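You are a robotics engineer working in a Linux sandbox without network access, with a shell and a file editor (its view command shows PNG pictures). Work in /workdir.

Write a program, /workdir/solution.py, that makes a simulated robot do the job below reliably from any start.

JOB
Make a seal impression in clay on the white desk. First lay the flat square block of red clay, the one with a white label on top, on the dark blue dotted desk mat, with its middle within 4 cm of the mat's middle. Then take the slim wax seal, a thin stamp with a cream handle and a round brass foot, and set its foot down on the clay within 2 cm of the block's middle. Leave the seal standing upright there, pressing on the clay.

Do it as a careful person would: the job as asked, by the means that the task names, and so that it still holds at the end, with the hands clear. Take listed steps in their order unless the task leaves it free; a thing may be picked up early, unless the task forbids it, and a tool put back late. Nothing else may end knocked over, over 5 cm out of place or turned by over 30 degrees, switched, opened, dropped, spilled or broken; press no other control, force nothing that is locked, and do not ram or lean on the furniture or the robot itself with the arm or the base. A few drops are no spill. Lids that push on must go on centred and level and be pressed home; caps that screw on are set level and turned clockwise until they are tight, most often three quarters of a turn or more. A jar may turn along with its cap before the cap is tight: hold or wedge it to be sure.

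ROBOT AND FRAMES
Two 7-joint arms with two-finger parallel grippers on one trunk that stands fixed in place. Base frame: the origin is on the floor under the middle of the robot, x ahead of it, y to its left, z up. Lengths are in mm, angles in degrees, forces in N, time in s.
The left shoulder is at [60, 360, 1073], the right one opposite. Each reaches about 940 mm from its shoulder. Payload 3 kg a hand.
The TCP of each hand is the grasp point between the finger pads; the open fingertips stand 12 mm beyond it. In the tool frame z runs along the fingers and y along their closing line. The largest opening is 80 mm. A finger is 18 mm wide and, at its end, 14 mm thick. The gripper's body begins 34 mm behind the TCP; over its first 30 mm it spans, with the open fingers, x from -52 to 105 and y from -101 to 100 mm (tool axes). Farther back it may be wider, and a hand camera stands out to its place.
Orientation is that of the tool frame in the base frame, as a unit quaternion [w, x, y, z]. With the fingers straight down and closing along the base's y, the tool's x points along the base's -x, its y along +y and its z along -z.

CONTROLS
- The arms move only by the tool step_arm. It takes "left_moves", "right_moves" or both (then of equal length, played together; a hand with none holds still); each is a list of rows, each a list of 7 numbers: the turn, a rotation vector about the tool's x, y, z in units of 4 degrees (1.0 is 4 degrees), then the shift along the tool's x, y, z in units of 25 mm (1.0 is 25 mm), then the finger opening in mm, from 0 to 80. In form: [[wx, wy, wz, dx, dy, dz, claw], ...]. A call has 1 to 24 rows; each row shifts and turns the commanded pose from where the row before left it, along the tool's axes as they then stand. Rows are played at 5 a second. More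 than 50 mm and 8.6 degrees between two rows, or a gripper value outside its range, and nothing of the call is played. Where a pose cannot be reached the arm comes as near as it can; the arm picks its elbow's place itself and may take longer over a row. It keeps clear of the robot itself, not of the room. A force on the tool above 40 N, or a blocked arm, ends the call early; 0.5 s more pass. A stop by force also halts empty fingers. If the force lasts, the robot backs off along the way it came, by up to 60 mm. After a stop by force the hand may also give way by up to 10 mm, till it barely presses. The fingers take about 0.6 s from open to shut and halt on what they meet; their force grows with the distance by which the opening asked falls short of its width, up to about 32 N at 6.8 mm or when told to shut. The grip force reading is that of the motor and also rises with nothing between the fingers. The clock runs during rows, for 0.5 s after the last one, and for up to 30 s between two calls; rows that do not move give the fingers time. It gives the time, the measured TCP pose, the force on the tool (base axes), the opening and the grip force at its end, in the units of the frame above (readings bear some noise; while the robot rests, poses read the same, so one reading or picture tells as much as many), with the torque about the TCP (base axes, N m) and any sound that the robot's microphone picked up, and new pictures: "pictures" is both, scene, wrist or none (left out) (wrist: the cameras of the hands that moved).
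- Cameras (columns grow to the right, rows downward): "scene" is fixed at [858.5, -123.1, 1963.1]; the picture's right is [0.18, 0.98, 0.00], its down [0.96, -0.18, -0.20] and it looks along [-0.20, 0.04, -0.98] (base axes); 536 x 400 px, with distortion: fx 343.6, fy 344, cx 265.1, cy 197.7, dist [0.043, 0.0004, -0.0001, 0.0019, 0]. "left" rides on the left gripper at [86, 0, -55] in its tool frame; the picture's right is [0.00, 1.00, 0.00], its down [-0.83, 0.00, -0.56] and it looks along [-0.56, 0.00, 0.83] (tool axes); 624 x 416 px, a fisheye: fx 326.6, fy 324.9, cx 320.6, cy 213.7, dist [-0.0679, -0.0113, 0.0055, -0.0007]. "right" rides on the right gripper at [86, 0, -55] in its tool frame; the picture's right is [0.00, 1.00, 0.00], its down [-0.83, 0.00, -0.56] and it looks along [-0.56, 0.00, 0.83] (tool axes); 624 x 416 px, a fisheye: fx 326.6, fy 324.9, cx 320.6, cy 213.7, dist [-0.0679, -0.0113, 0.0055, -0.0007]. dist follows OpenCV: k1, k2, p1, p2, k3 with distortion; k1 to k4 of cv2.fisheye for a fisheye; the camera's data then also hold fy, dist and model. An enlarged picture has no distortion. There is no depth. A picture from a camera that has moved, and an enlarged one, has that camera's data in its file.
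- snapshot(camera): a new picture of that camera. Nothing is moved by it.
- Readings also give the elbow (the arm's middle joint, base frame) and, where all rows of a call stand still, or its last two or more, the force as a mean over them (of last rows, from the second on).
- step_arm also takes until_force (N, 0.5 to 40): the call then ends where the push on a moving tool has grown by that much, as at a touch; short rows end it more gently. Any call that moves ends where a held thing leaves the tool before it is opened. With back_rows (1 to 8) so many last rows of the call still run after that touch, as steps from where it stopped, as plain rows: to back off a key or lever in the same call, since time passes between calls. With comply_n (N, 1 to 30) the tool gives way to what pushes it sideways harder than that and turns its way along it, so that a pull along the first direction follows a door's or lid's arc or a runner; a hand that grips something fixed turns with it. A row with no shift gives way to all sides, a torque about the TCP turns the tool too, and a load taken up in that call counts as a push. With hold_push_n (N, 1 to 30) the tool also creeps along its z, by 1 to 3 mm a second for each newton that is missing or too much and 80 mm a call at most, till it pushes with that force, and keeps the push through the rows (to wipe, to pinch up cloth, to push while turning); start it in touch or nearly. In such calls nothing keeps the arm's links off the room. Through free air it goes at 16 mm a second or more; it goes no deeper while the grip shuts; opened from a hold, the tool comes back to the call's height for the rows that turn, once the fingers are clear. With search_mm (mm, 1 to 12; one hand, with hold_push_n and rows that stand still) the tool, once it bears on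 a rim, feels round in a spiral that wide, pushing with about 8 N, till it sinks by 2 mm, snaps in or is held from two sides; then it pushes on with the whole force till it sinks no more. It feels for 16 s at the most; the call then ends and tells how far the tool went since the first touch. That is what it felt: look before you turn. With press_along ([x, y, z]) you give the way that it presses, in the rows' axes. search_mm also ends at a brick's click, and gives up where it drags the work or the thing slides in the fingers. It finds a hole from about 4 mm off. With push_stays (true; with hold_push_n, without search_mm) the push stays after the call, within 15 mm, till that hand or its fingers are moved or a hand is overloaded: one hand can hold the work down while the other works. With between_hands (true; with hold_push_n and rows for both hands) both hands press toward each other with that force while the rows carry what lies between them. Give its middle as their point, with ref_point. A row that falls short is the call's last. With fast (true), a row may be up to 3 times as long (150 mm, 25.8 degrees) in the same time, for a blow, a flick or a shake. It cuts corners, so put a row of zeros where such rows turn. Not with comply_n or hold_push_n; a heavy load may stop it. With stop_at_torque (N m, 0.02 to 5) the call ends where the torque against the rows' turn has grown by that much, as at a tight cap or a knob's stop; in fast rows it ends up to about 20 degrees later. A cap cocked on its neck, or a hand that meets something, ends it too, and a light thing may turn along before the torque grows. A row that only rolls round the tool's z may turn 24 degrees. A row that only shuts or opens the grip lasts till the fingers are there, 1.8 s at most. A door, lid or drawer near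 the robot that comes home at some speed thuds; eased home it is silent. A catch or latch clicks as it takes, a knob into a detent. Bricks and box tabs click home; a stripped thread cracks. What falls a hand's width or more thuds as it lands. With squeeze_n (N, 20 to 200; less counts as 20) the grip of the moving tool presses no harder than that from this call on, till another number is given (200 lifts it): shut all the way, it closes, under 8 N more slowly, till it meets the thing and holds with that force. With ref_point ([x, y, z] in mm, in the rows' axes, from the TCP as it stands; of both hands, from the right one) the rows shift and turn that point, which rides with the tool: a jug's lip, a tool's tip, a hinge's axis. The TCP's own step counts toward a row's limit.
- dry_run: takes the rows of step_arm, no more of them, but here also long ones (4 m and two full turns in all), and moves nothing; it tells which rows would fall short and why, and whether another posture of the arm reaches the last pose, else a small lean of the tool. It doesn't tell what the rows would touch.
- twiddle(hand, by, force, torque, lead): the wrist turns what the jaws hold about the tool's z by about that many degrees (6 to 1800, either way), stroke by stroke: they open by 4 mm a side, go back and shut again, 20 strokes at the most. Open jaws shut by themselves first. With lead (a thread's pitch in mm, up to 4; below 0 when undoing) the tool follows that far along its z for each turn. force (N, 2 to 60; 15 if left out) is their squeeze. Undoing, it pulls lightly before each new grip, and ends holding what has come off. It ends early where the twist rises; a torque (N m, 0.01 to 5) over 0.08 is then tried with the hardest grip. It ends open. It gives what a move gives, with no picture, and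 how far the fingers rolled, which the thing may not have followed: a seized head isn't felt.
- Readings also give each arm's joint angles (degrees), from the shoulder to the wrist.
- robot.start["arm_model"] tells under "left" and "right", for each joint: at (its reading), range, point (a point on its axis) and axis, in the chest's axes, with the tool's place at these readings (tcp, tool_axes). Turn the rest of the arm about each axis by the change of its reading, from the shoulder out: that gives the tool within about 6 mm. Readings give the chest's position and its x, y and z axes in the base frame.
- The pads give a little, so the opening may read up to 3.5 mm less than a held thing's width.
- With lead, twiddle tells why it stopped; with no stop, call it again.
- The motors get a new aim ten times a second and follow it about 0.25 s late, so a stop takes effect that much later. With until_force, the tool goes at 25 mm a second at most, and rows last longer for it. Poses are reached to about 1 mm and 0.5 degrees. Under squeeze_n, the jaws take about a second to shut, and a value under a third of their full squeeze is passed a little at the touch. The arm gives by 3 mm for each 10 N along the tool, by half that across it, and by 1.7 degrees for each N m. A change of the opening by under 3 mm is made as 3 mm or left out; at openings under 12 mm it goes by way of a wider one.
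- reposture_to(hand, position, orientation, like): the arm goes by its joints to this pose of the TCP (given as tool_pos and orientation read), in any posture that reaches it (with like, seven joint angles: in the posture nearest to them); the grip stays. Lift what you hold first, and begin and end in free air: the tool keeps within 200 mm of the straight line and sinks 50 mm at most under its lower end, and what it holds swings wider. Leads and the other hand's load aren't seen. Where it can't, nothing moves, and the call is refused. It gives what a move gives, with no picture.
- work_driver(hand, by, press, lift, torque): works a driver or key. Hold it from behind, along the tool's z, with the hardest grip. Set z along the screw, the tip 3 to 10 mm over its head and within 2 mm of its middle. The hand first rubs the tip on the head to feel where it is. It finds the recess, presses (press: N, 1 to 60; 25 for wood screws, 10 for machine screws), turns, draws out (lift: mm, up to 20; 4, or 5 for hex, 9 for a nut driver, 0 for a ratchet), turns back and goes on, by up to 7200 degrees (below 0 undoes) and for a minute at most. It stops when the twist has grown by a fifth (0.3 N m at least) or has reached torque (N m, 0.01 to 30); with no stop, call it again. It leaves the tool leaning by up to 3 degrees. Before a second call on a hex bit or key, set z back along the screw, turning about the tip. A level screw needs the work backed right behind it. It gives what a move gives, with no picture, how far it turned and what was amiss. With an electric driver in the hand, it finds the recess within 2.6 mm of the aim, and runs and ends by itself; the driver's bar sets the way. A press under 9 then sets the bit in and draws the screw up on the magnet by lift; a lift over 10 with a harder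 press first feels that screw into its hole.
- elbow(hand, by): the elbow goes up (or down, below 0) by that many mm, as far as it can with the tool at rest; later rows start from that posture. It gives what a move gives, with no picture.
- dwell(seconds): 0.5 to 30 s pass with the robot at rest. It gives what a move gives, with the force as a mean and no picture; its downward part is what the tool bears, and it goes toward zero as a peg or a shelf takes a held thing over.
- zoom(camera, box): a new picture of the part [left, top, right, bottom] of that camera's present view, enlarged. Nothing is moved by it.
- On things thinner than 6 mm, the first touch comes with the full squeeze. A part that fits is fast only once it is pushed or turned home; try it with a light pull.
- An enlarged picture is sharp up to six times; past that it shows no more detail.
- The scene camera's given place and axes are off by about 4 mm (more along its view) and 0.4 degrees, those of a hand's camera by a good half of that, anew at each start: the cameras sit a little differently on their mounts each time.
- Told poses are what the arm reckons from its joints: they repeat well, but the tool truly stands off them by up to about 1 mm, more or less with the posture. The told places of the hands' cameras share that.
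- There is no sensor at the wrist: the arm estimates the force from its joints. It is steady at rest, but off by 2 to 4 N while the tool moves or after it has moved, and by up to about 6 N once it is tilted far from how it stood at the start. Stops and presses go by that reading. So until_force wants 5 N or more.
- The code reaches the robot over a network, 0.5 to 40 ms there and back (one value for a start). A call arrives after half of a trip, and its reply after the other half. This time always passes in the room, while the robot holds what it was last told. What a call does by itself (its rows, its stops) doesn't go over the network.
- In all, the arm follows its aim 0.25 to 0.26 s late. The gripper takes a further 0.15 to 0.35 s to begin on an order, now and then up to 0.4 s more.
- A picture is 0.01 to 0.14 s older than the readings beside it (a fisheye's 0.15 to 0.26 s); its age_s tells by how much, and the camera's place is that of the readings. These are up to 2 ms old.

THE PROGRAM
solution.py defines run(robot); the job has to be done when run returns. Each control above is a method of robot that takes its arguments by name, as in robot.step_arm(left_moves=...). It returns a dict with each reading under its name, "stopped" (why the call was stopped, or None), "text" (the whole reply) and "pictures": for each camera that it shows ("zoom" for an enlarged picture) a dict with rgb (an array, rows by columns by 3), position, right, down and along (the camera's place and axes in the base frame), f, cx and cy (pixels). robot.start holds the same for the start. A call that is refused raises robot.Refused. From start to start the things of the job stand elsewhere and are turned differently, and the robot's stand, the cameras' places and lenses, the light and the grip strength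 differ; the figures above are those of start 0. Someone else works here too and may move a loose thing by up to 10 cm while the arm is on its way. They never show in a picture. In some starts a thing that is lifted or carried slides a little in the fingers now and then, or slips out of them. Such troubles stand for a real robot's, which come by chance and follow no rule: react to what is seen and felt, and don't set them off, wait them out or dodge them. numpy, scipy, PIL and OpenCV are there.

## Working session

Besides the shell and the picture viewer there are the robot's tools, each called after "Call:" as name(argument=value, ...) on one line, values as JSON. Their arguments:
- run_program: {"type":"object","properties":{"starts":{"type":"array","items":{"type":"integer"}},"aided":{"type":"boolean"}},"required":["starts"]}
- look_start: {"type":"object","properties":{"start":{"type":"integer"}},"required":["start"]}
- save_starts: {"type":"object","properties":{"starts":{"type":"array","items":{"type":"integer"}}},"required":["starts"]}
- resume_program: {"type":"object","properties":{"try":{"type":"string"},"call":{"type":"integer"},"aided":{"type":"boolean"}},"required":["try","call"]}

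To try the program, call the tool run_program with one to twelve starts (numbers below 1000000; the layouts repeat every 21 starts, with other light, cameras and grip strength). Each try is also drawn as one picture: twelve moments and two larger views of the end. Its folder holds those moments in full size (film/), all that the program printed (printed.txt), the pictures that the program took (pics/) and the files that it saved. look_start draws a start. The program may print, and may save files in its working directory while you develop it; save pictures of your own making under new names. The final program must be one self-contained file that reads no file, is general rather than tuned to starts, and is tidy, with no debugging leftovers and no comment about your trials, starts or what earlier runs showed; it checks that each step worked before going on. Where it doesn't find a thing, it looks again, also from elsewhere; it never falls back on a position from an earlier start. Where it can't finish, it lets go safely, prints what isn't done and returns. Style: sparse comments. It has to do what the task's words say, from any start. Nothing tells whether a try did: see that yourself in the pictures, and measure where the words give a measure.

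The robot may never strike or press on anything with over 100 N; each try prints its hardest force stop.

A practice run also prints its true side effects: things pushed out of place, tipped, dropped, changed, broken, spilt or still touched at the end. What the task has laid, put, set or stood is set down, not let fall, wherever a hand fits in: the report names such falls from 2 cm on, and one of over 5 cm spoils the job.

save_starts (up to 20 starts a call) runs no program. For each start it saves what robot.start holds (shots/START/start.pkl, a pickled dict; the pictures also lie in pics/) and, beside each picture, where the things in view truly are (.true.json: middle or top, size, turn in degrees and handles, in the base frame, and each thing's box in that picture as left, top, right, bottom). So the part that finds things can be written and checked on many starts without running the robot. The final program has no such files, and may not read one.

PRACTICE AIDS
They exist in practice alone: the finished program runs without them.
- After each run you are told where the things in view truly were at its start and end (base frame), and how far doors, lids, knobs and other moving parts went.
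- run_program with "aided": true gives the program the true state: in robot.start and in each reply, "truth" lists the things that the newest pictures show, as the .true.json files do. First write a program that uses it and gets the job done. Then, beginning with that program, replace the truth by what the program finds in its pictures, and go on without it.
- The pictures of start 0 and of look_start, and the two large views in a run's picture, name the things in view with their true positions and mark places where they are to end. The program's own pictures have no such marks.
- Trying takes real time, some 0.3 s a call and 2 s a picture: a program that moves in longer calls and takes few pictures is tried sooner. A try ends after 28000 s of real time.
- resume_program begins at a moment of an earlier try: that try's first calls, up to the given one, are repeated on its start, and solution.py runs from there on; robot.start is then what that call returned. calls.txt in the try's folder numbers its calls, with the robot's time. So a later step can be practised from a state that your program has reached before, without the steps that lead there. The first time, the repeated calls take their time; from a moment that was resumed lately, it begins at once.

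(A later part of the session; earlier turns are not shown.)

View /workdir/view/m0.png

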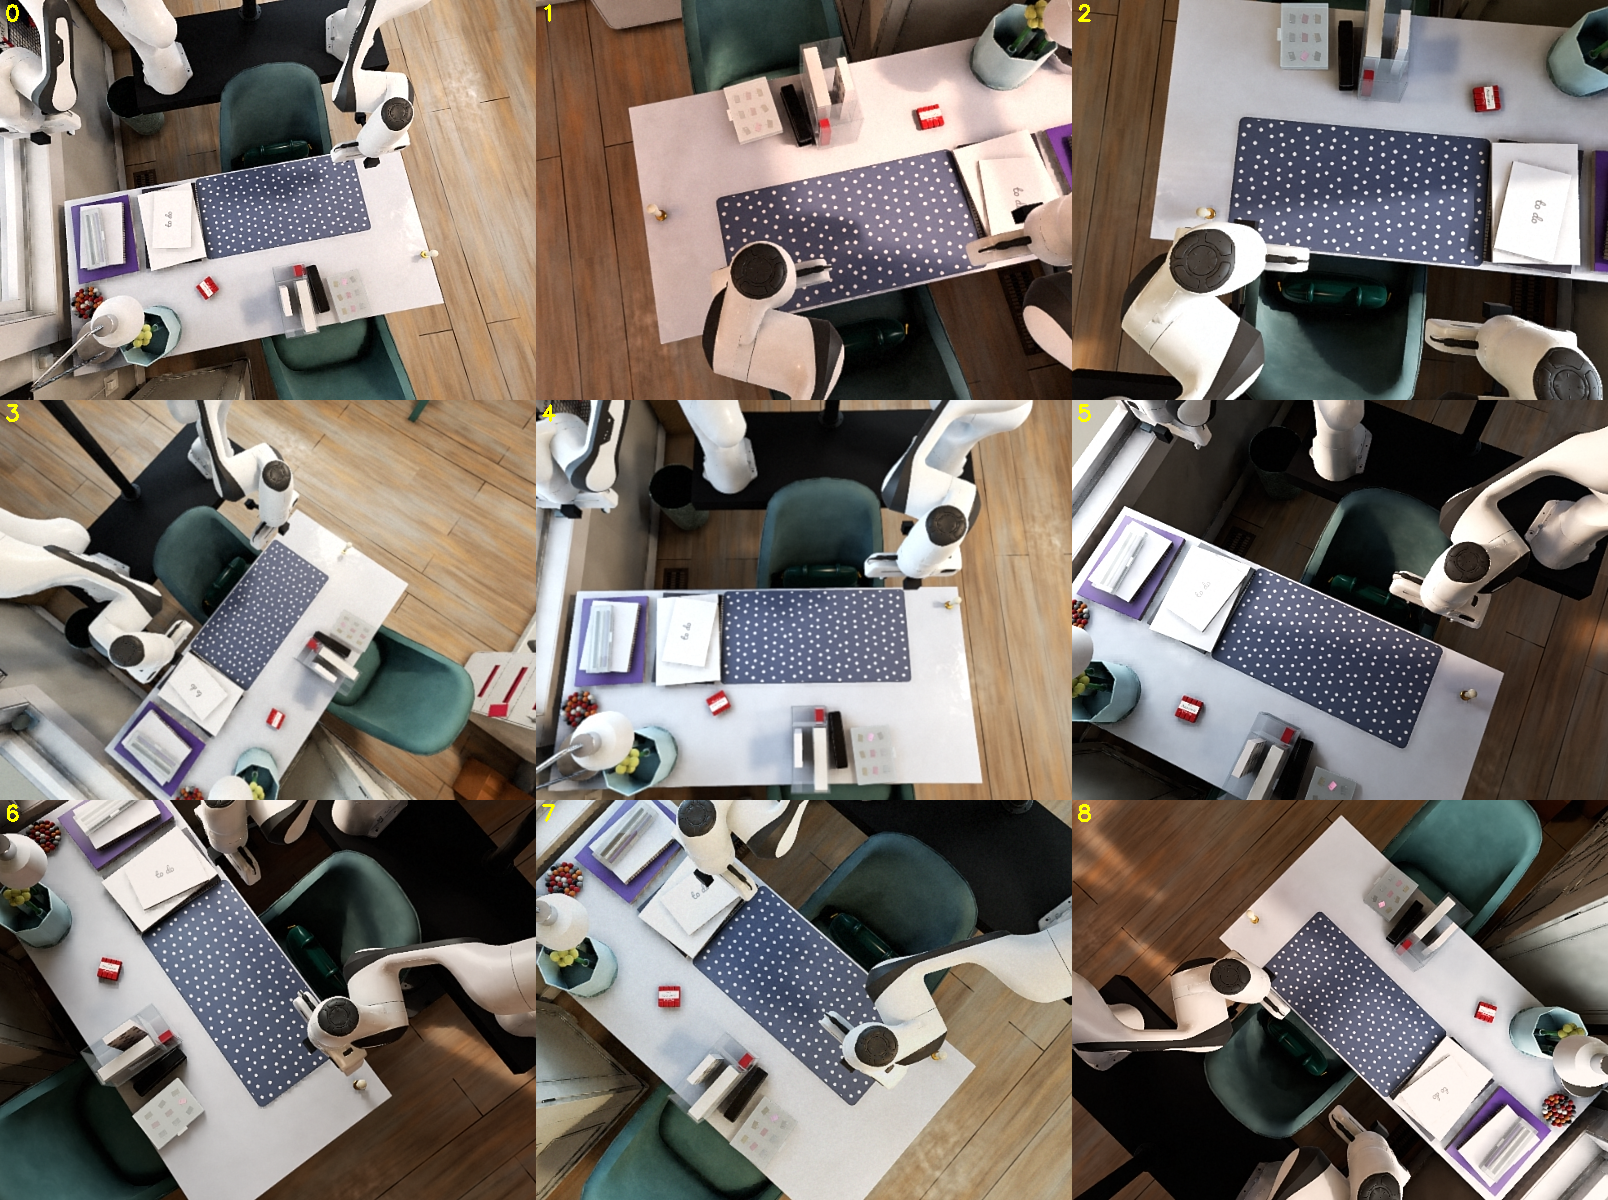

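```bash
cd /workdir; cat > geo.py <<'E'
import numpy as np, cv2, pickle, json
def project(p,P):
    P=np.asarray(P,float); d=P-np.asarray(p['position'])
    x=d@np.asarray(p['right']); y=d@np.asarray(p['down']); z=d@np.asarray(p['along'])
    k=p.get('dist'); m=p.get('model')
    if m=='fisheye':
        r=np.hypot(x,y); th=np.arctan2(r,z); t2=th*th
        s=th*(1+t2*(k[0]+t2*(k[1]+t2*(k[2]+t2*k[3]))))/np.maximum(r,1e-9)
        a,b=x*s,y*s
    else:
        a,b=x/z,y/z
        if k is not None:
            r2=a*a+b*b; g=1+r2*(k[0]+r2*(k[1]+r2*k[4]))
            a,b=a*g+2*k[2]*a*b+k[3]*(r2+2*a*a), b*g+k[2]*(r2+2*b*b)+2*k[3]*a*b
    return np.stack([p['f']*a+p['cx'],p.get('fy',p['f'])*b+p['cy']],-1)
def ortho(p,x0,x1,y0,y1,z,res):
    xs=np.arange(x1,x0,-res); ys=np.arange(y1,y0,-res)
    X,Y=np.meshgrid(xs,ys,indexing='ij')
    uv=project(p,np.stack([X,Y,np.full_like(X,z)],-1)).astype(np.float32)
    return cv2.remap(p['rgb'],uv[...,0],uv[...,1],cv2.INTER_CUBIC)
def load(i):
    s=pickle.load(open(f'/workdir/shots/{i}/start.pkl','rb'))
    T={}
    for c in ['left','right','scene']:
        for t in json.load(open(f'/workdir/shots/{i}/pics/000_{c}.true.json'))['things']:
            T[t['name']]=t
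    return s,T
E
python3 -c "
from geo import *
ims=[]
for i in [2,4,10,15]:
    s,T=load(i)
    im=ortho(s['pictures']['scene'],400,1200,-950,550,750,2)[:,:,::-1].copy()
    for x in range(400,1200,100): cv2.putText(im,str(x),(0,(1200-x)//2),0,.4,(0,255,255)); cv2.line(im,(0,(1200-x)//2),(8,(1200-x)//2),(0,255,255))
    for y in range(-900,550,100): cv2.putText(im,str(y),((550-y)//2,398),0,.4,(0,255,255)); cv2.line(im,((550-y)//2,380),((550-y)//2,400),(0,255,255))
    ims.append(im)
cv2.imwrite('view/o.png',np.vstack([np.hstack(ims[:2]),np.hstack(ims[2:])]))
names={}
for i in range(40):
    s,T=load(i)
    m=np.array(T['dotted desk mat']['centre'])
    for n,t in T.items():
        names.setdefault(n,[]).append((np.array(t['centre'])-m*[1,1,0]).tolist()+[t.get('size')])
for n,v in names.items():
    a=np.array([x[:3] for x in v]); print(n,len(v),a.min(0),a.max(0),v[0][3])
"

```

```text
clay block 40 [ 200. -358.  758.] [ 294. -245.  758.] [56.0, 56.0, 16.0]
dotted desk mat 40 [  0.   0. 751.] [  0.   0. 751.] [294.0, 584.0, 3.0]
wax seal 40 [-104.  313.  790.] [262. 446. 790.] [25.0, 24.0, 80.0]
sliding window 17 [-137. -912. 1087.] [-137. -911. 1087.] None
painted stone 17 [-448. -847.  769.] [-448. -847.  769.] [70.0, 46.0, 57.0]
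pen case lid 26 [   7. -645.  805.] [   7. -644.  805.] None
fineliner 27 [   6. -660.  791.] [   8. -630.  791.] [170.0, 10.0, 10.0]
pen case 25 [   7. -645.  793.] [   7. -645.  793.] [200.0, 60.0, 19.0]
spiral diary 26 [  -3. -625.  775.] [  -3. -625.  775.] [210.0, 140.0, 18.0]
card folder 21 [   7. -625.  758.] [   7. -625.  758.] [270.0, 200.0, 16.0]
staple box 19 [237.   5. 794.] [237.   5. 794.] [34.0, 22.0, 80.0]
market leaflet 7 [-673. -787.  883.] [-673. -787.  883.] None
binder clip 18 [300. 125. 756.] [350. 189. 756.] [20.0, 13.0, 9.0]
note pad 30 [ -13. -385.  774.] [ -13. -385.  774.] [200.0, 130.0, 8.0]
order pad 24 [   7. -393.  766.] [   7. -393.  766.] [270.0, 190.0, 8.0]
spiral sketchbook 24 [   2. -395.  756.] [   2. -395.  756.] [280.0, 190.0, 12.0]
stapler arm 12 [300.  59. 792.] [300.  59. 792.] None
clip case lid 6 [347. 160. 771.] [347. 161. 771.] None
stapler 3 [307.  60. 765.] [307.  60. 765.] [34.0, 156.0, 30.0]
clear organiser 1 [317. -25. 817.] [317. -25. 817.] [210.0, 100.0, 135.0]
flower pen 2 [ 322. -460.  872.] [ 322. -460.  872.] [44.0, 44.0, 237.0]
clip case 4 [347. 160. 759.] [347. 160. 759.] [150.0, 110.0, 19.0]
yarn catalogue 2 [-658. -773. 1192.] [-658. -773. 1192.] [100.0, 18.0, 210.0]
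padded envelope 1 [-763. -803.  922.] [-763. -803.  922.] [260.0, 18.0, 250.0]
```

View /workdir/view/o.png

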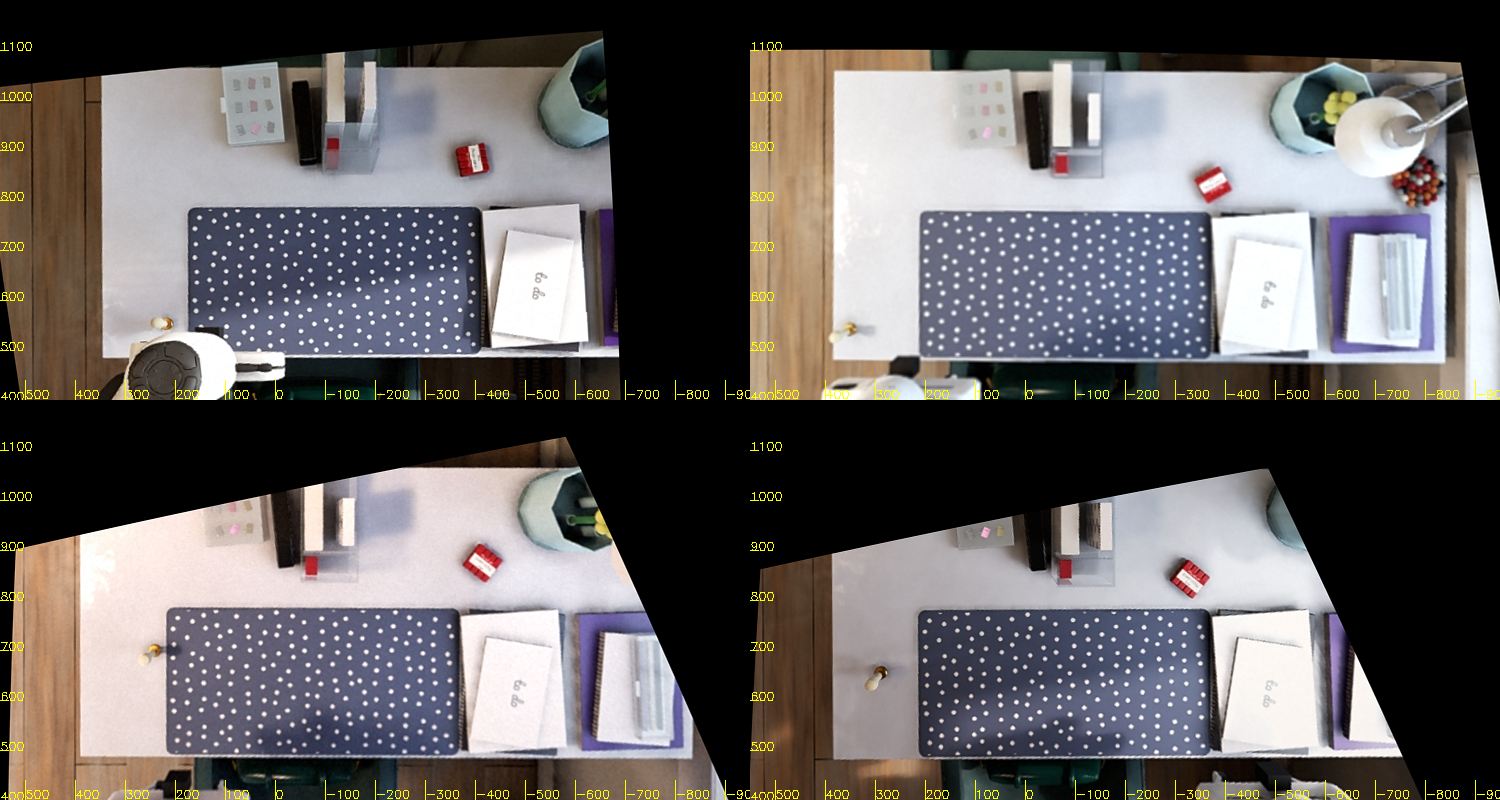

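```bash
cd /workdir; cat > solution.py <<'E'
import numpy as np, pickle
def run(robot):
    out={}
    for n,b in dict(seal=[400,230,460,275],clay=[180,265,240,310],org=[260,250,380,340],pl=[50,270,210,390],lg=[320,80,440,170],rg=[0,60,120,150]).items():
        r=robot.zoom(camera='scene',box=b)
        out[n]=r
        print(n,r['text'],{k:(v if k!='rgb' else v.shape) for k,v in r['pictures']['zoom'].items()}, list(r.keys()))
    r=robot.zoom(camera='left',box=[110,250,510,416]); out['lz']=r
    print(r['text'],{k:(v if k!='rgb' else v.shape) for k,v in r['pictures']['zoom'].items()})
    r=robot.dry_run(left_moves=[[0,0,0,-12,8,6,80]]); print(r)
    r=robot.dry_run(right_moves=[[0,0,45,0,0,0,80]]); print(r)
    r=robot.dry_run(right_moves=[[0,0,-45,0,0,0,80]]); print(r)
    r=robot.step_arm(left_moves=[[0,0,0,-1,0.9,0,80]]*9,pictures='both'); out['m']=r
    print({k:v for k,v in r.items() if k!='pictures'})
    r=robot.step_arm(left_moves=[[0,0,0,-0.8,0,1,80]]*3,pictures='wrist'); out['m2']=r
    print(r['text'])
    r=robot.zoom(camera='left',box=[220,130,420,330]); out['lz2']=r
    pickle.dump(out,open('ex.pkl','wb'))
E
```

```text
(no output)
```

Call:
run_program(starts=[0], aided=true)

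```text
start 0: the program ran to its end; ended at 4 s after 13 calls; force stops 0; side effects: none; picture: runs/003_start0/film.png
truly, at the start (base frame, mm): clay block middle [871.0, -327.0, 758.0], turned 29.0 degrees; dotted desk mat middle [633.0, -25.0, 751.0], turned 180.0 degrees; wax seal middle [895.0, 421.0, 790.0], turned 57.0 degrees; sliding window middle [496.0, -937.0, 1087.0], slid to 0.0 (shut 0.0, open 450.0); painted stone middle [185.0, -872.0, 769.0], turned 180.0 degrees; pen case lid middle [640.0, -670.0, 805.0], turned to -0.0 degrees (shut 0.0, open 110.0); fineliner middle [639.0, -655.0, 791.0], turned -177.0 degrees; fineliner middle [640.0, -670.0, 791.0], turned -177.0 degrees; pen case middle [640.0, -670.0, 793.0], turned -177.0 degrees; fineliner middle [641.0, -685.0, 791.0], turned -177.0 degrees; spiral diary middle [630.0, -650.0, 775.0], turned 176.0 degrees; card folder middle [640.0, -650.0, 758.0], turned -178.0 degrees; staple box middle [870.0, -20.0, 794.0], turned 180.0 degrees; market leaflet middle [-40.0, -812.0, 883.0], its own corners [[20.0, -782.0, 797.0], [-100.0, -782.0, 797.0], [-100.0, -819.0, 976.0], [20.0, -819.0, 976.0]], 21% lying open; binder clip middle [933.0, 160.0, 756.0], turned -158.0 degrees; note pad middle [620.0, -410.0, 774.0], turned 171.0 degrees
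truly, at the end (base frame, mm): clay block middle [871.0, -327.0, 758.0], turned 29.0 degrees; dotted desk mat middle [633.0, -25.0, 751.0], turned 180.0 degrees; wax seal middle [895.0, 421.0, 790.0], turned 57.0 degrees; binder clip middle [933.0, 160.0, 756.0], turned -158.0 degrees; binder clip middle [977.0, 164.0, 756.0], turned -175.0 degrees; sliding window middle [496.0, -937.0, 1087.0], slid to 0.0 (shut 0.0, open 450.0); binder clip middle [935.0, 130.0, 756.0], turned 158.0 degrees; binder clip middle [1022.0, 168.0, 756.0], turned -180.0 degrees; clip case lid middle [980.0, 135.0, 771.0], turned to -0.0 degrees (shut 0.0, open 110.0); painted stone middle [185.0, -872.0, 769.0], turned 180.0 degrees; binder clip middle [980.0, 134.0, 756.0], turned -176.0 degrees; clip case middle [980.0, 135.0, 759.0], turned -175.0 degrees; pen case lid middle [640.0, -670.0, 805.0], turned to -0.0 degrees (shut 0.0, open 110.0); fineliner middle [639.0, -655.0, 791.0], turned -177.0 degrees; fineliner middle [640.0, -670.0, 791.0], turned -177.0 degrees; pen case middle [640.0, -670.0, 793.0], turned -177.0 degrees
truly, parts that move: sliding window slides from 0 (shut) to 450 (open) mm: 0 at the start, 0 to 0 on the way, 0 at the end; pen case lid turns from 0 (shut) to 110 (open) degrees: -0 at the start, -0 to -0 on the way, -0 at the end; clip case lid turns from 0 (shut) to 110 (open) degrees: -0 at the start, -0 to -0 on the way, -0 at the end
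op_z': [741.0, 798.0]}, {'name': 'pen case lid', 'centre': [640.0, -670.0, 805.0], 'handles': [[638.0, -636.0, 805.0]], 'moves': 'turns', 'axis': [1.0, 0.05, 0.0], 'pivot': [641.0, -700.0, 805.0], 'now': -0.0, 'shut_open': [0.0, 110.0]}, {'name': 'fineliner', 'centre': [639.0, -655.0, 791.0], 'size': [170.0, 10.0, 10.0], 'yaw': -177.0, 'tilt': 0, 'foot_top_z': [786.0, 795.0]}, {'name': 'fineliner', 'centre': [640.0, -670.0, 791.0], 'size': [170.0, 10.0, 10.0], 'yaw': -177.0, 'tilt': 0, 'foot_top_z': [786.0, 795.0]}, {'name': 'pen case', 'centre': [640.0, -670.0, 793.0], 'size': [200.0, 60.0, 19.0], 'yaw': -177.0, 'tilt': 0, 'foot_top_z': [784.0, 803.0]}, {'name': 'fineliner', 'centre': [641.0, -685.0, 791.0], 'size': [170.0, 10.0, 10.0], 'yaw': -177.0, 'tilt': 0, 'foot_top_z': [786.0, 795.0]}, {'name': 'spiral diary', 'centre': [630.0, -650.0, 775.0], 'size': [210.0, 140.0, 18.0], 'yaw': 176.0, 'tilt': 0, 'foot_top_z': [766.0, 784.0]}, {'name': 'binder clip', 'centre': [933.0, 160.0, 756.0], 'size': [20.0, 13.0, 9.0], 'yaw': -158.0, 'tilt': 0, 'foot_top_z': [752.0, 761.0]}, {'name': 'card folder', 'centre': [640.0, -650.0, 758.0], 'size': [270.0, 200.0, 16.0], 'yaw': -178.0, 'tilt': 0, 'foot_top_z': [750.0, 766.0]}, {'name': 'binder clip', 'centre': [977.0, 164.0, 756.0], 'size': [20.0, 13.0, 9.0], 'yaw': -175.0, 'tilt': 0, 'foot_top_z': [752.0, 761.0]}, {'name': 'binder clip', 'centre': [935.0, 130.0, 756.0], 'size': [20.0, 13.0, 9.0], 'yaw': 158.0, 'tilt': 0, 'foot_top_z': [752.0, 761.0]}, {'name': 'clip case lid', 'centre': [980.0, 135.0, 771.0], 'handles': [[975.0, 193.0, 771.0]], 'moves': 'turns', 'axis': [1.0, 0.09, 0.0], 'pivot': [985.0, 80.0, 771.0], 'now': -0.0, 'shut_open': [0.0, 110.0]}]}
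t: 3.7
left_tool_pos: [859.3, 421.8, 902.8]
left_orientation: [-0.001, 0.0, 1.0, 0.0]
left_ft_force: [-0.1, 1.0, 1.5]
left_wrist_torque: [-0.01, 0.05, -0.02]
left_grip_width: 80.0
left_grasp_force: 0.0
left_joint angles: [-3.8, 65.4, -1.6, 39.7, 1.5, 75.0, -4.9]
left_elbow: [381.0, 383.9, 1130.0]
right_tool_pos: [343.2, -669.5, 987.3]
right_orientation: [0.0, 0.001, 1.0, 0.0]
right_ft_force: [0.0, 1.3, -1.2]
right_wrist_torque: [-0.12, 0.09, 0.05]
right_grip_width: 80.0
right_grasp_force: 0.1
right_joint angles: [-44.9, -15.2, -2.6, 148.8, -1.0, 46.4, -46.7]
right_elbow: [54.9, -360.1, 1400.0]
left joints allow a turn about the tool's z of: [210.0, -130.0]
chest position: [0.1, 0.0, 1073.2]
chest axes: [[1.0, 0.0, 0.0], [0.0, 1.0, 0.0001], [0.0, -0.0001, 1.0]]
```

```bash
cd /workdir; ls runs/003_start0 runs/003_start0/pics; cat runs/003_start0/calls.txt; cut -c1-700 runs/003_start0/printed.txt | head -70
```

```text
runs/003_start0:
calls.txt
ex.pkl
film
film.png
pics
printed.txt
solution.py

runs/003_start0/pics:
000_left.json
000_left.png
000_right.json
000_right.png
000_scene.json
000_scene.png
001_zoom.json
001_zoom.png
002_zoom.json
002_zoom.png
003_zoom.json
003_zoom.png
004_zoom.json
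004_zoom.png
005_zoom.json
005_zoom.png
006_zoom.json
006_zoom.png
007_zoom.json
007_zoom.png
011_left.json
011_left.png
011_scene.json
011_scene.png
012_left.json
012_left.png
013_zoom.json
013_zoom.png
1 0.0 s zoom
2 0.1 s zoom
3 0.1 s zoom
4 0.1 s zoom
5 0.1 s zoom
6 0.1 s zoom
7 0.1 s zoom
8 0.2 s dry_run
9 0.2 s dry_run
10 0.2 s dry_run
11 2.5 s step_arm
12 3.7 s step_arm
13 3.8 s zoom
seal 8.87 times; it has an f, cx and cy of its own {'position': array([ 858.5, -123.1, 1963.1]), 'right': array([0.1809, 0.9835, 0.    ]), 'down': array([ 0.9632, -0.1771, -0.2022]), 'along': array([-0.1988,  0.0366, -0.9794]), 'f': 3046.3, 'cx': -1172.9, 'cy': -282.0, 'age_s': 0.05, 'rgb': (396, 536, 3)} ['stopped', 'text', '8.87 times; it has an f, cx and cy of its own', 'truth', 'pictures']
clay 8.85 times; it has an f, cx and cy of its own {'position': array([ 858.5, -123.1, 1963.1]), 'right': array([0.1809, 0.9835, 0.    ]), 'down': array([ 0.9632, -0.1771, -0.2022]), 'along': array([-0.1988,  0.0366, -0.9794]), 'f': 3040.8, 'cx': 754.6, 'cy': -592.8, 'age_s': 0.037, 'rgb': (396, 536, 3)} ['stopped', 'text', '8.85 times; it has an f, cx and cy of its own', 'truth', 'pictures']
org 4.43 times; it has an f, cx and cy of its own {'position': array([ 858.5, -123.1, 1963.1]), 'right': array([0.1809, 0.9835, 0.    ]), 'down': array([ 0.9632, -0.1771, -0.2022]), 'along': array([-0.1988,  0.0366, -0.9794]), 'f': 1523.1, 'cx': 26.6, 'cy': -230.1, 'age_s': 0.023, 'rgb': (396, 536, 3)} ['stopped', 'text', '4.43 times; it has an f, cx and cy of its own', 'truth', 'pictures']
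pl 3.34 times; it has an f, cx and cy of its own {'position': array([ 858.5, -123.1, 1963.1]), 'right': array([0.1809, 0.9835, 0.    ]), 'down': array([ 0.9632, -0.1771, -0.2022]), 'along': array([-0.1988,  0.0366, -0.9794]), 'f': 1147.5, 'cx': 713.0, 'cy': -237.6, 'age_s': 0.043, 'rgb': (396, 536, 3)} ['stopped', 'text', '3.34 times; it has an f, cx and cy of its own', 'truth', 'pictures']
lg 4.42 times; it has an f, cx and cy of its own {'position': array([ 858.5, -123.1, 1963.1]), 'right': array([0.1809, 0.9835, 0.    ]), 'down': array([ 0.9632, -0.1771, -0.2022]), 'along': array([-0.1988,  0.0366, -0.9794]), 'f': 1519.1, 'cx': -233.6, 'cy': 516.1, 'age_s': 0.02, 'rgb': (396, 536, 3)} ['stopped', 'text', '4.42 times; it has an f, cx and cy of its own', 'truth', 'pictures']
rg 4.43 times; it has an f, cx and cy of its own {'position': array([ 858.5, -123.1, 1963.1]), 'right': array([0.1809, 0.9835, 0.    ]), 'down': array([ 0.9632, -0.1771, -0.2022]), 'along': array([-0.1988,  0.0366, -0.9794]), 'f': 1523.1, 'cx': 1161.2, 'cy': 601.9, 'age_s': 0.04, 'rgb': (396, 536, 3)} ['stopped', 'text', '4.43 times; it has an f, cx and cy of its own', 'truth', 'pictures']
1.00 times; it has an f, cx and cy of its own {'position': array([ 489.7,  218.5, 1033.6]), 'right': array([ 8.e-04,  1.e+00, -0.e+00]), 'down': array([ 8.268e-01, -7.000e-04,  5.624e-01]), 'along': array([ 5.624e-01, -5.000e-04, -8.268e-01]), 'f': 328.1, 'cx': 338.7, 'cy': 129.8, 'age_s': 0.223, 'rgb': (624, 624, 3)}
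{'stopped': None, 'text': 'left hand would fall short: row 1 (row 1: the arm is stretched; short by 12.0 mm and 0.0 degrees; no clear posture reaches the last pose from here; it does with the tool turned by [21.0, -21.0, 0.0] degrees about the base axes)', 'left hand would fall short': 'row 1 (row 1: the arm is stretched; short by 12.0 mm and 0.0 degrees; no clear posture reaches the last pose from here; it does with the tool turned by [21.0, -21.0, 0.0] degrees about the base axes)', 'truth': [{'name': 'clay block', 'centre': [871.0, -327.0, 758.0], 'size': [56.0, 56.0, 16.0], 'yaw': 29.0, 'tilt': 0, 'foot_top_z': [750.0, 766.0]}, {'name': 'dotted desk mat', 'centre': [633.0, -25.0, 751.0],
{'stopped': None, 'text': 'every row is in reach', 'every row is in reach': '', 'truth': [{'name': 'clay block', 'centre': [871.0, -327.0, 758.0], 'size': [56.0, 56.0, 16.0], 'yaw': 29.0, 'tilt': 0, 'foot_top_z': [750.0, 766.0]}, {'name': 'dotted desk mat', 'centre': [633.0, -25.0, 751.0], 'size': [294.0, 584.0, 3.0], 'yaw': 180.0, 'tilt': 0, 'foot_top_z': [750.0, 753.0]}, {'name': 'wax seal', 'centre': [895.0, 421.0, 790.0], 'size': [25.0, 24.0, 80.0], 'yaw': 57.0, 'tilt': 0, 'foot_top_z': [750.0, 830.0]}, {'name': 'sliding window', 'centre': [496.0, -937.0, 1087.0], 'handles': [[496.0, -906.0, 1384.0]], 'moves': 'slides', 'axis': [0.0, 0.0, 1.0], 'now': 0.0, 'shut_open': [0.0, 450.0]}, {'n
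{'stopped': None, 'text': 'every row is in reach', 'every row is in reach': '', 'truth': [{'name': 'clay block', 'centre': [871.0, -327.0, 758.0], 'size': [56.0, 56.0, 16.0], 'yaw': 29.0, 'tilt': 0, 'foot_top_z': [750.0, 766.0]}, {'name': 'dotted desk mat', 'centre': [633.0, -25.0, 751.0], 'size': [294.0, 584.0, 3.0], 'yaw': 180.0, 'tilt': 0, 'foot_top_z': [750.0, 753.0]}, {'name': 'wax seal', 'centre': [895.0, 421.0, 790.0], 'size': [25.0, 24.0, 80.0], 'yaw': 57.0, 'tilt': 0, 'foot_top_z': [750.0, 830.0]}, {'name': 'sliding window', 'centre': [496.0, -937.0, 1087.0], 'handles': [[496.0, -906.0, 1384.0]], 'moves': 'slides', 'axis': [0.0, 0.0, 1.0], 'now': 0.0, 'shut_open': [0.0, 450.0]}, {'n
{'stopped': None, 'text': "t: 2.5\nleft_tool_pos: [800.1, 421.2, 978.5]\nleft_orientation: [-0.001, 0.001, 1.0, -0.001]\nleft_ft_force: [-0.9, 1.2, 0.5]\nleft_wrist_torque: [-0.09, 0.11, -0.01]\nleft_grip_width: 80.0\nleft_grasp_force: 0.1\nleft_joint angles: [-3.5, 40.8, -1.9, 72.0, 1.5, 67.3, -5.6]\nleft_elbow: [328.2, 378.9, 1257.9]\nright_tool_pos: [343.1, -669.6, 987.2]\nright_orientation: [0.0, 0.001, 1.0, 0.0]\nright_ft_force: [-0.2, 0.3, -0.2]\nright_wrist_torque: [-0.01, 0.01, 0.05]\nright_grip_width: 80.0\nright_grasp_force: 0.0\nright_joint angles: [-44.9, -15.2, -2.6, 148.8, -1.0, 46.4, -46.7]\nright_elbow: [54.9, -360.1, 1400.0]\nleft joints allow a turn about the tool's z of: [
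t: 3.7
left_tool_pos: [859.3, 421.8, 902.8]
left_orientation: [-0.001, 0.0, 1.0, 0.0]
left_ft_force: [-0.1, 1.0, 1.5]
left_wrist_torque: [-0.01, 0.05, -0.02]
left_grip_width: 80.0
left_grasp_force: 0.0
left_joint angles: [-3.8, 65.4, -1.6, 39.7, 1.5, 75.0, -4.9]
left_elbow: [381.0, 383.9, 1130.0]
right_tool_pos: [343.2, -669.5, 987.3]
right_orientation: [0.0, 0.001, 1.0, 0.0]
right_ft_force: [0.0, 1.3, -1.2]
right_wrist_torque: [-0.12, 0.09, 0.05]
right_grip_width: 80.0
right_grasp_force: 0.1
right_joint angles: [-44.9, -15.2, -2.6, 148.8, -1.0, 46.4, -46.7]
right_elbow: [54.9, -360.1, 1400.0]
left joints allow a turn about the tool's z of: [210.0, -130.0]
chest position: [0.1, 0.0, 1073.2]
chest axes: [[1.0, 0.0, 0.0], [0.0, 1.0, 0.0001], [0.0, -0.0001, 1.0]]
```

```bash
cd /workdir; cat > tile.py <<'E'
import sys,cv2,numpy as np
out=sys.argv[1]; n=int(sys.argv[2]); W=int(sys.argv[3]); fs=sys.argv[4:]
ims=[]
for f in fs:
    im=cv2.imread(f); s=W/im.shape[1]; im=cv2.resize(im,(W,int(im.shape[0]*s)),interpolation=cv2.INTER_AREA if s<1 else cv2.INTER_CUBIC)
    cv2.putText(im,'/'.join(f.split('/')[-3::2])[-34:],(3,14),0,0.45,(0,255,255),1); ims.append(im)
rows=[]
for k in range(0,len(ims),n):
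    r=ims[k:k+n]; H=max(i.shape[0] for i in r)
    r=[np.pad(i,((0,H-i.shape[0]),(0,0),(0,0))) for i in r]
    while len(r)<n: r.append(r[0]*0)
    rows.append(np.hstack(r))
cv2.imwrite(out,np.vstack(rows))
E
P=runs/003_start0/pics; python3 tile.py view/a.png 3 536 $P/00[1-6]_zoom.png;  python3 tile.py view/b.png 3 560 $P/007_zoom.png $P/013_zoom.png $P/011_left.png $P/012_left.png $P/011_scene.png
```

```text
(no output)
```

View /workdir/view/a.png

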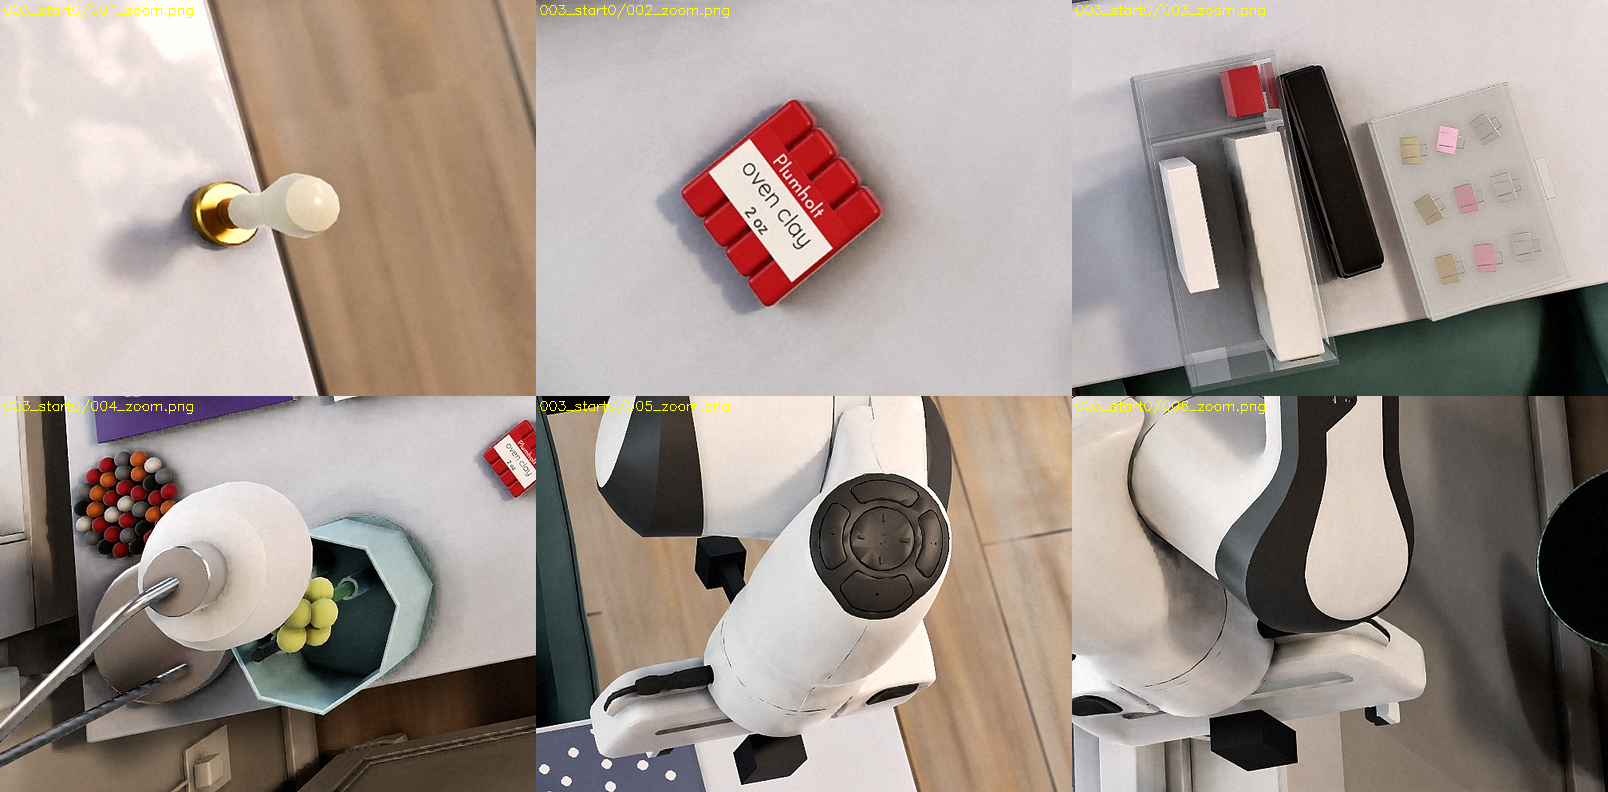

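View /workdir/view/b.png

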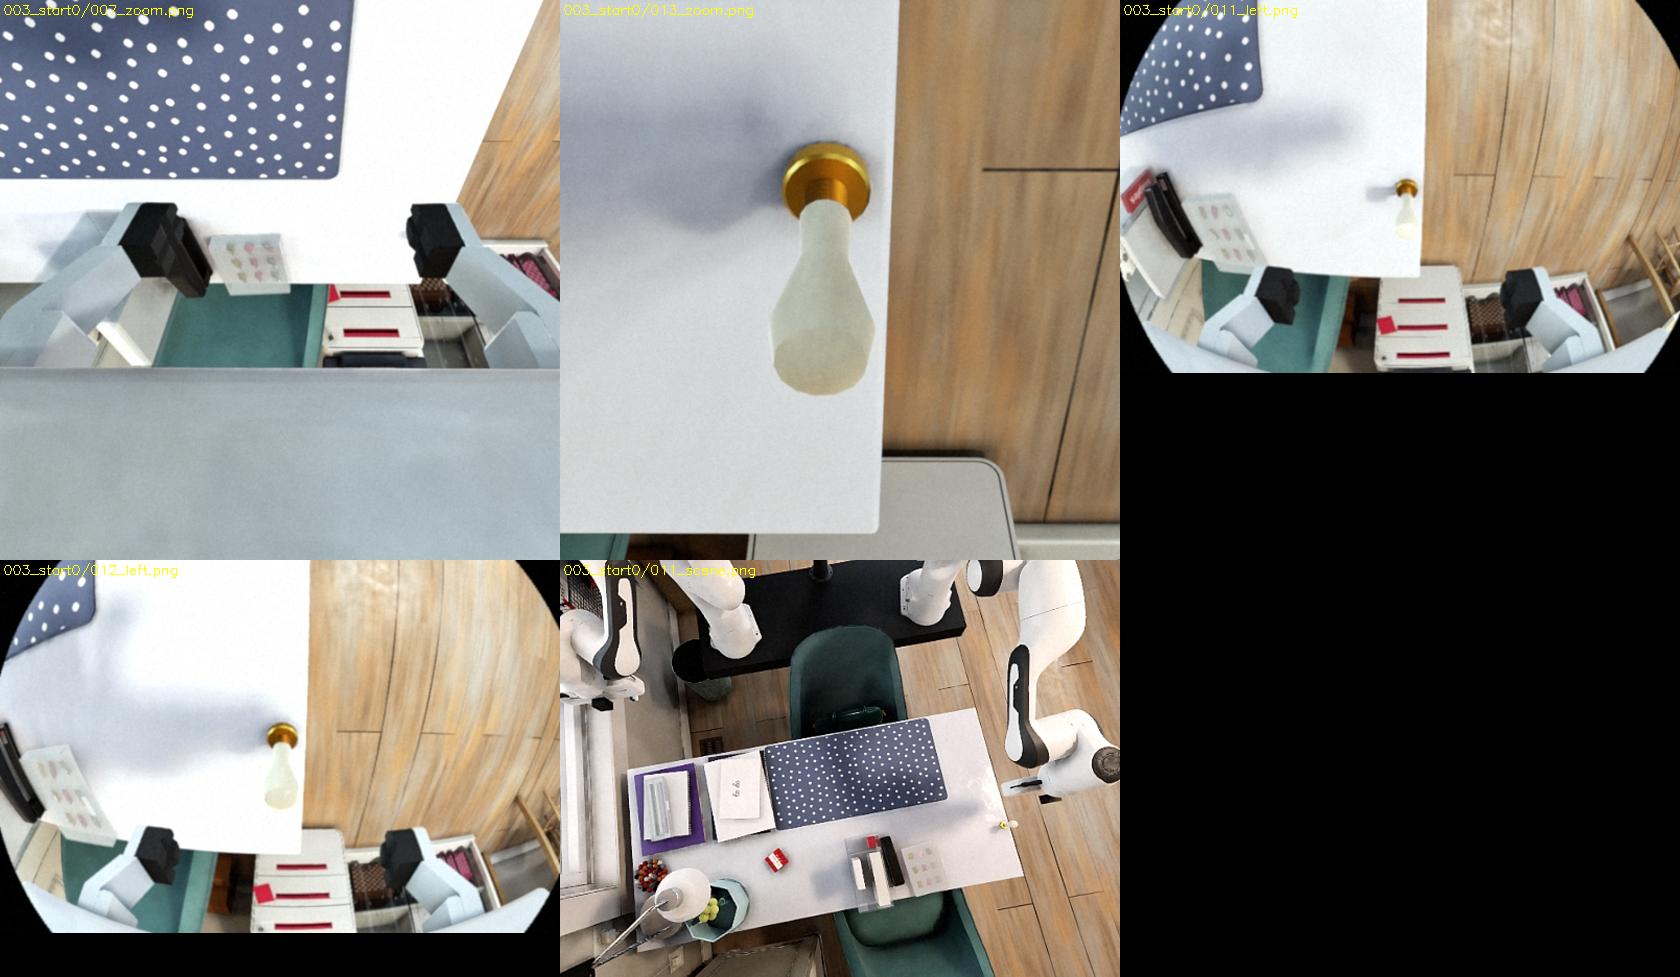

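```bash
cd /workdir; cat > sweep.py <<'E'
from geo import *
S=[load(i) for i in range(40)]
ims=[]
for z in [752,800,850,880,910,950,1000,1100,1180]:
    acc=0;w=0
    for s,T in S:
        m=T['dotted desk mat']['centre']
        im=ortho(s['pictures']['scene'],m[0]+50,m[0]+500,m[1]-750,m[1]+100,z,1.6).astype(np.float32)
        v=(im.sum(2)>0)[...,None]
        acc=acc+im*v; w=w+v
    im=(acc/np.maximum(w,1)).astype(np.uint8)[:,:,::-1].copy()
    for x in range(100,500,100): cv2.putText(im,str(x),(0,int((500-x)/1.6)),0,.4,(0,255,255)); cv2.line(im,(0,int((500-x)/1.6)),(12,int((500-x)/1.6)),(0,255,255))
    for y in range(-700,100,100): cv2.putText(im,str(y),(int((100-y)/1.6),278),0,.4,(0,255,255)); cv2.line(im,(int((100-y)/1.6),260),(int((100-y)/1.6),282),(0,255,255))
    cv2.putText(im,str(z),(40,20),0,.7,(0,0,255),2)
    ims.append(im)
cv2.imwrite('view/sw.png',np.vstack([np.hstack(ims[k:k+3]) for k in (0,3,6)]))
for i,(s,T) in enumerate(S[:21]):
    m=np.array(T['dotted desk mat']['centre']); c=np.array(T['clay block']['centre']); print(i,c,(c-m)[:2],T['clay block']['yaw']%90,(np.array(T['wax seal']['centre'])-m)[:2])
E
python3 sweep.py
```

```text
0 [ 871. -327.  758.] [ 238. -302.] 29.0 [262. 446.]
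1 [ 917. -340.  758.] [ 234. -265.] 0.0 [133. 423.]
2 [ 871. -398.  758.] [ 238. -273.] 11.0 [-85. 335.]
3 [ 926. -372.  758.] [ 293. -297.] 9.0 [129. 424.]
4 [ 834. -368.  758.] [ 201. -293.] 29.0 [-91. 429.]
5 [ 923. -395.  758.] [ 290. -270.] 5.0 [-50. 387.]
6 [ 898. -382.  758.] [ 265. -257.] 42.0 [-96. 390.]
7 [ 885. -343.  758.] [ 252. -268.] 42.0 [-104.  367.]
8 [ 911. -455.  758.] [ 278. -330.] 24.0 [-27. 421.]
9 [ 840. -388.  758.] [ 207. -263.] 19.0 [192. 386.]
10 [ 871. -409.  758.] [ 238. -334.] 53.0 [ 61. 314.]
11 [ 845. -284.  758.] [ 212. -259.] 28.0 [256. 415.]
12 [ 859. -383.  758.] [ 226. -308.] 43.0 [ 32. 379.]
13 [ 907. -363.  758.] [ 274. -338.] 73.0 [165. 426.]
14 [ 893. -433.  758.] [ 210. -358.] 18.0 [-84. 388.]
15 [ 841. -324.  758.] [ 208. -249.] 50.0 [ 23. 366.]
16 [ 899. -423.  758.] [ 266. -298.] 36.0 [  8. 386.]
17 [ 833. -470.  758.] [ 200. -345.] 14.0 [242. 402.]
18 [ 927. -422.  758.] [ 294. -347.] 39.0 [200. 387.]
19 [ 884. -347.  758.] [ 251. -322.] 65.0 [-19. 358.]
20 [ 859. -370.  758.] [ 226. -245.] 71.0 [103. 313.]
```

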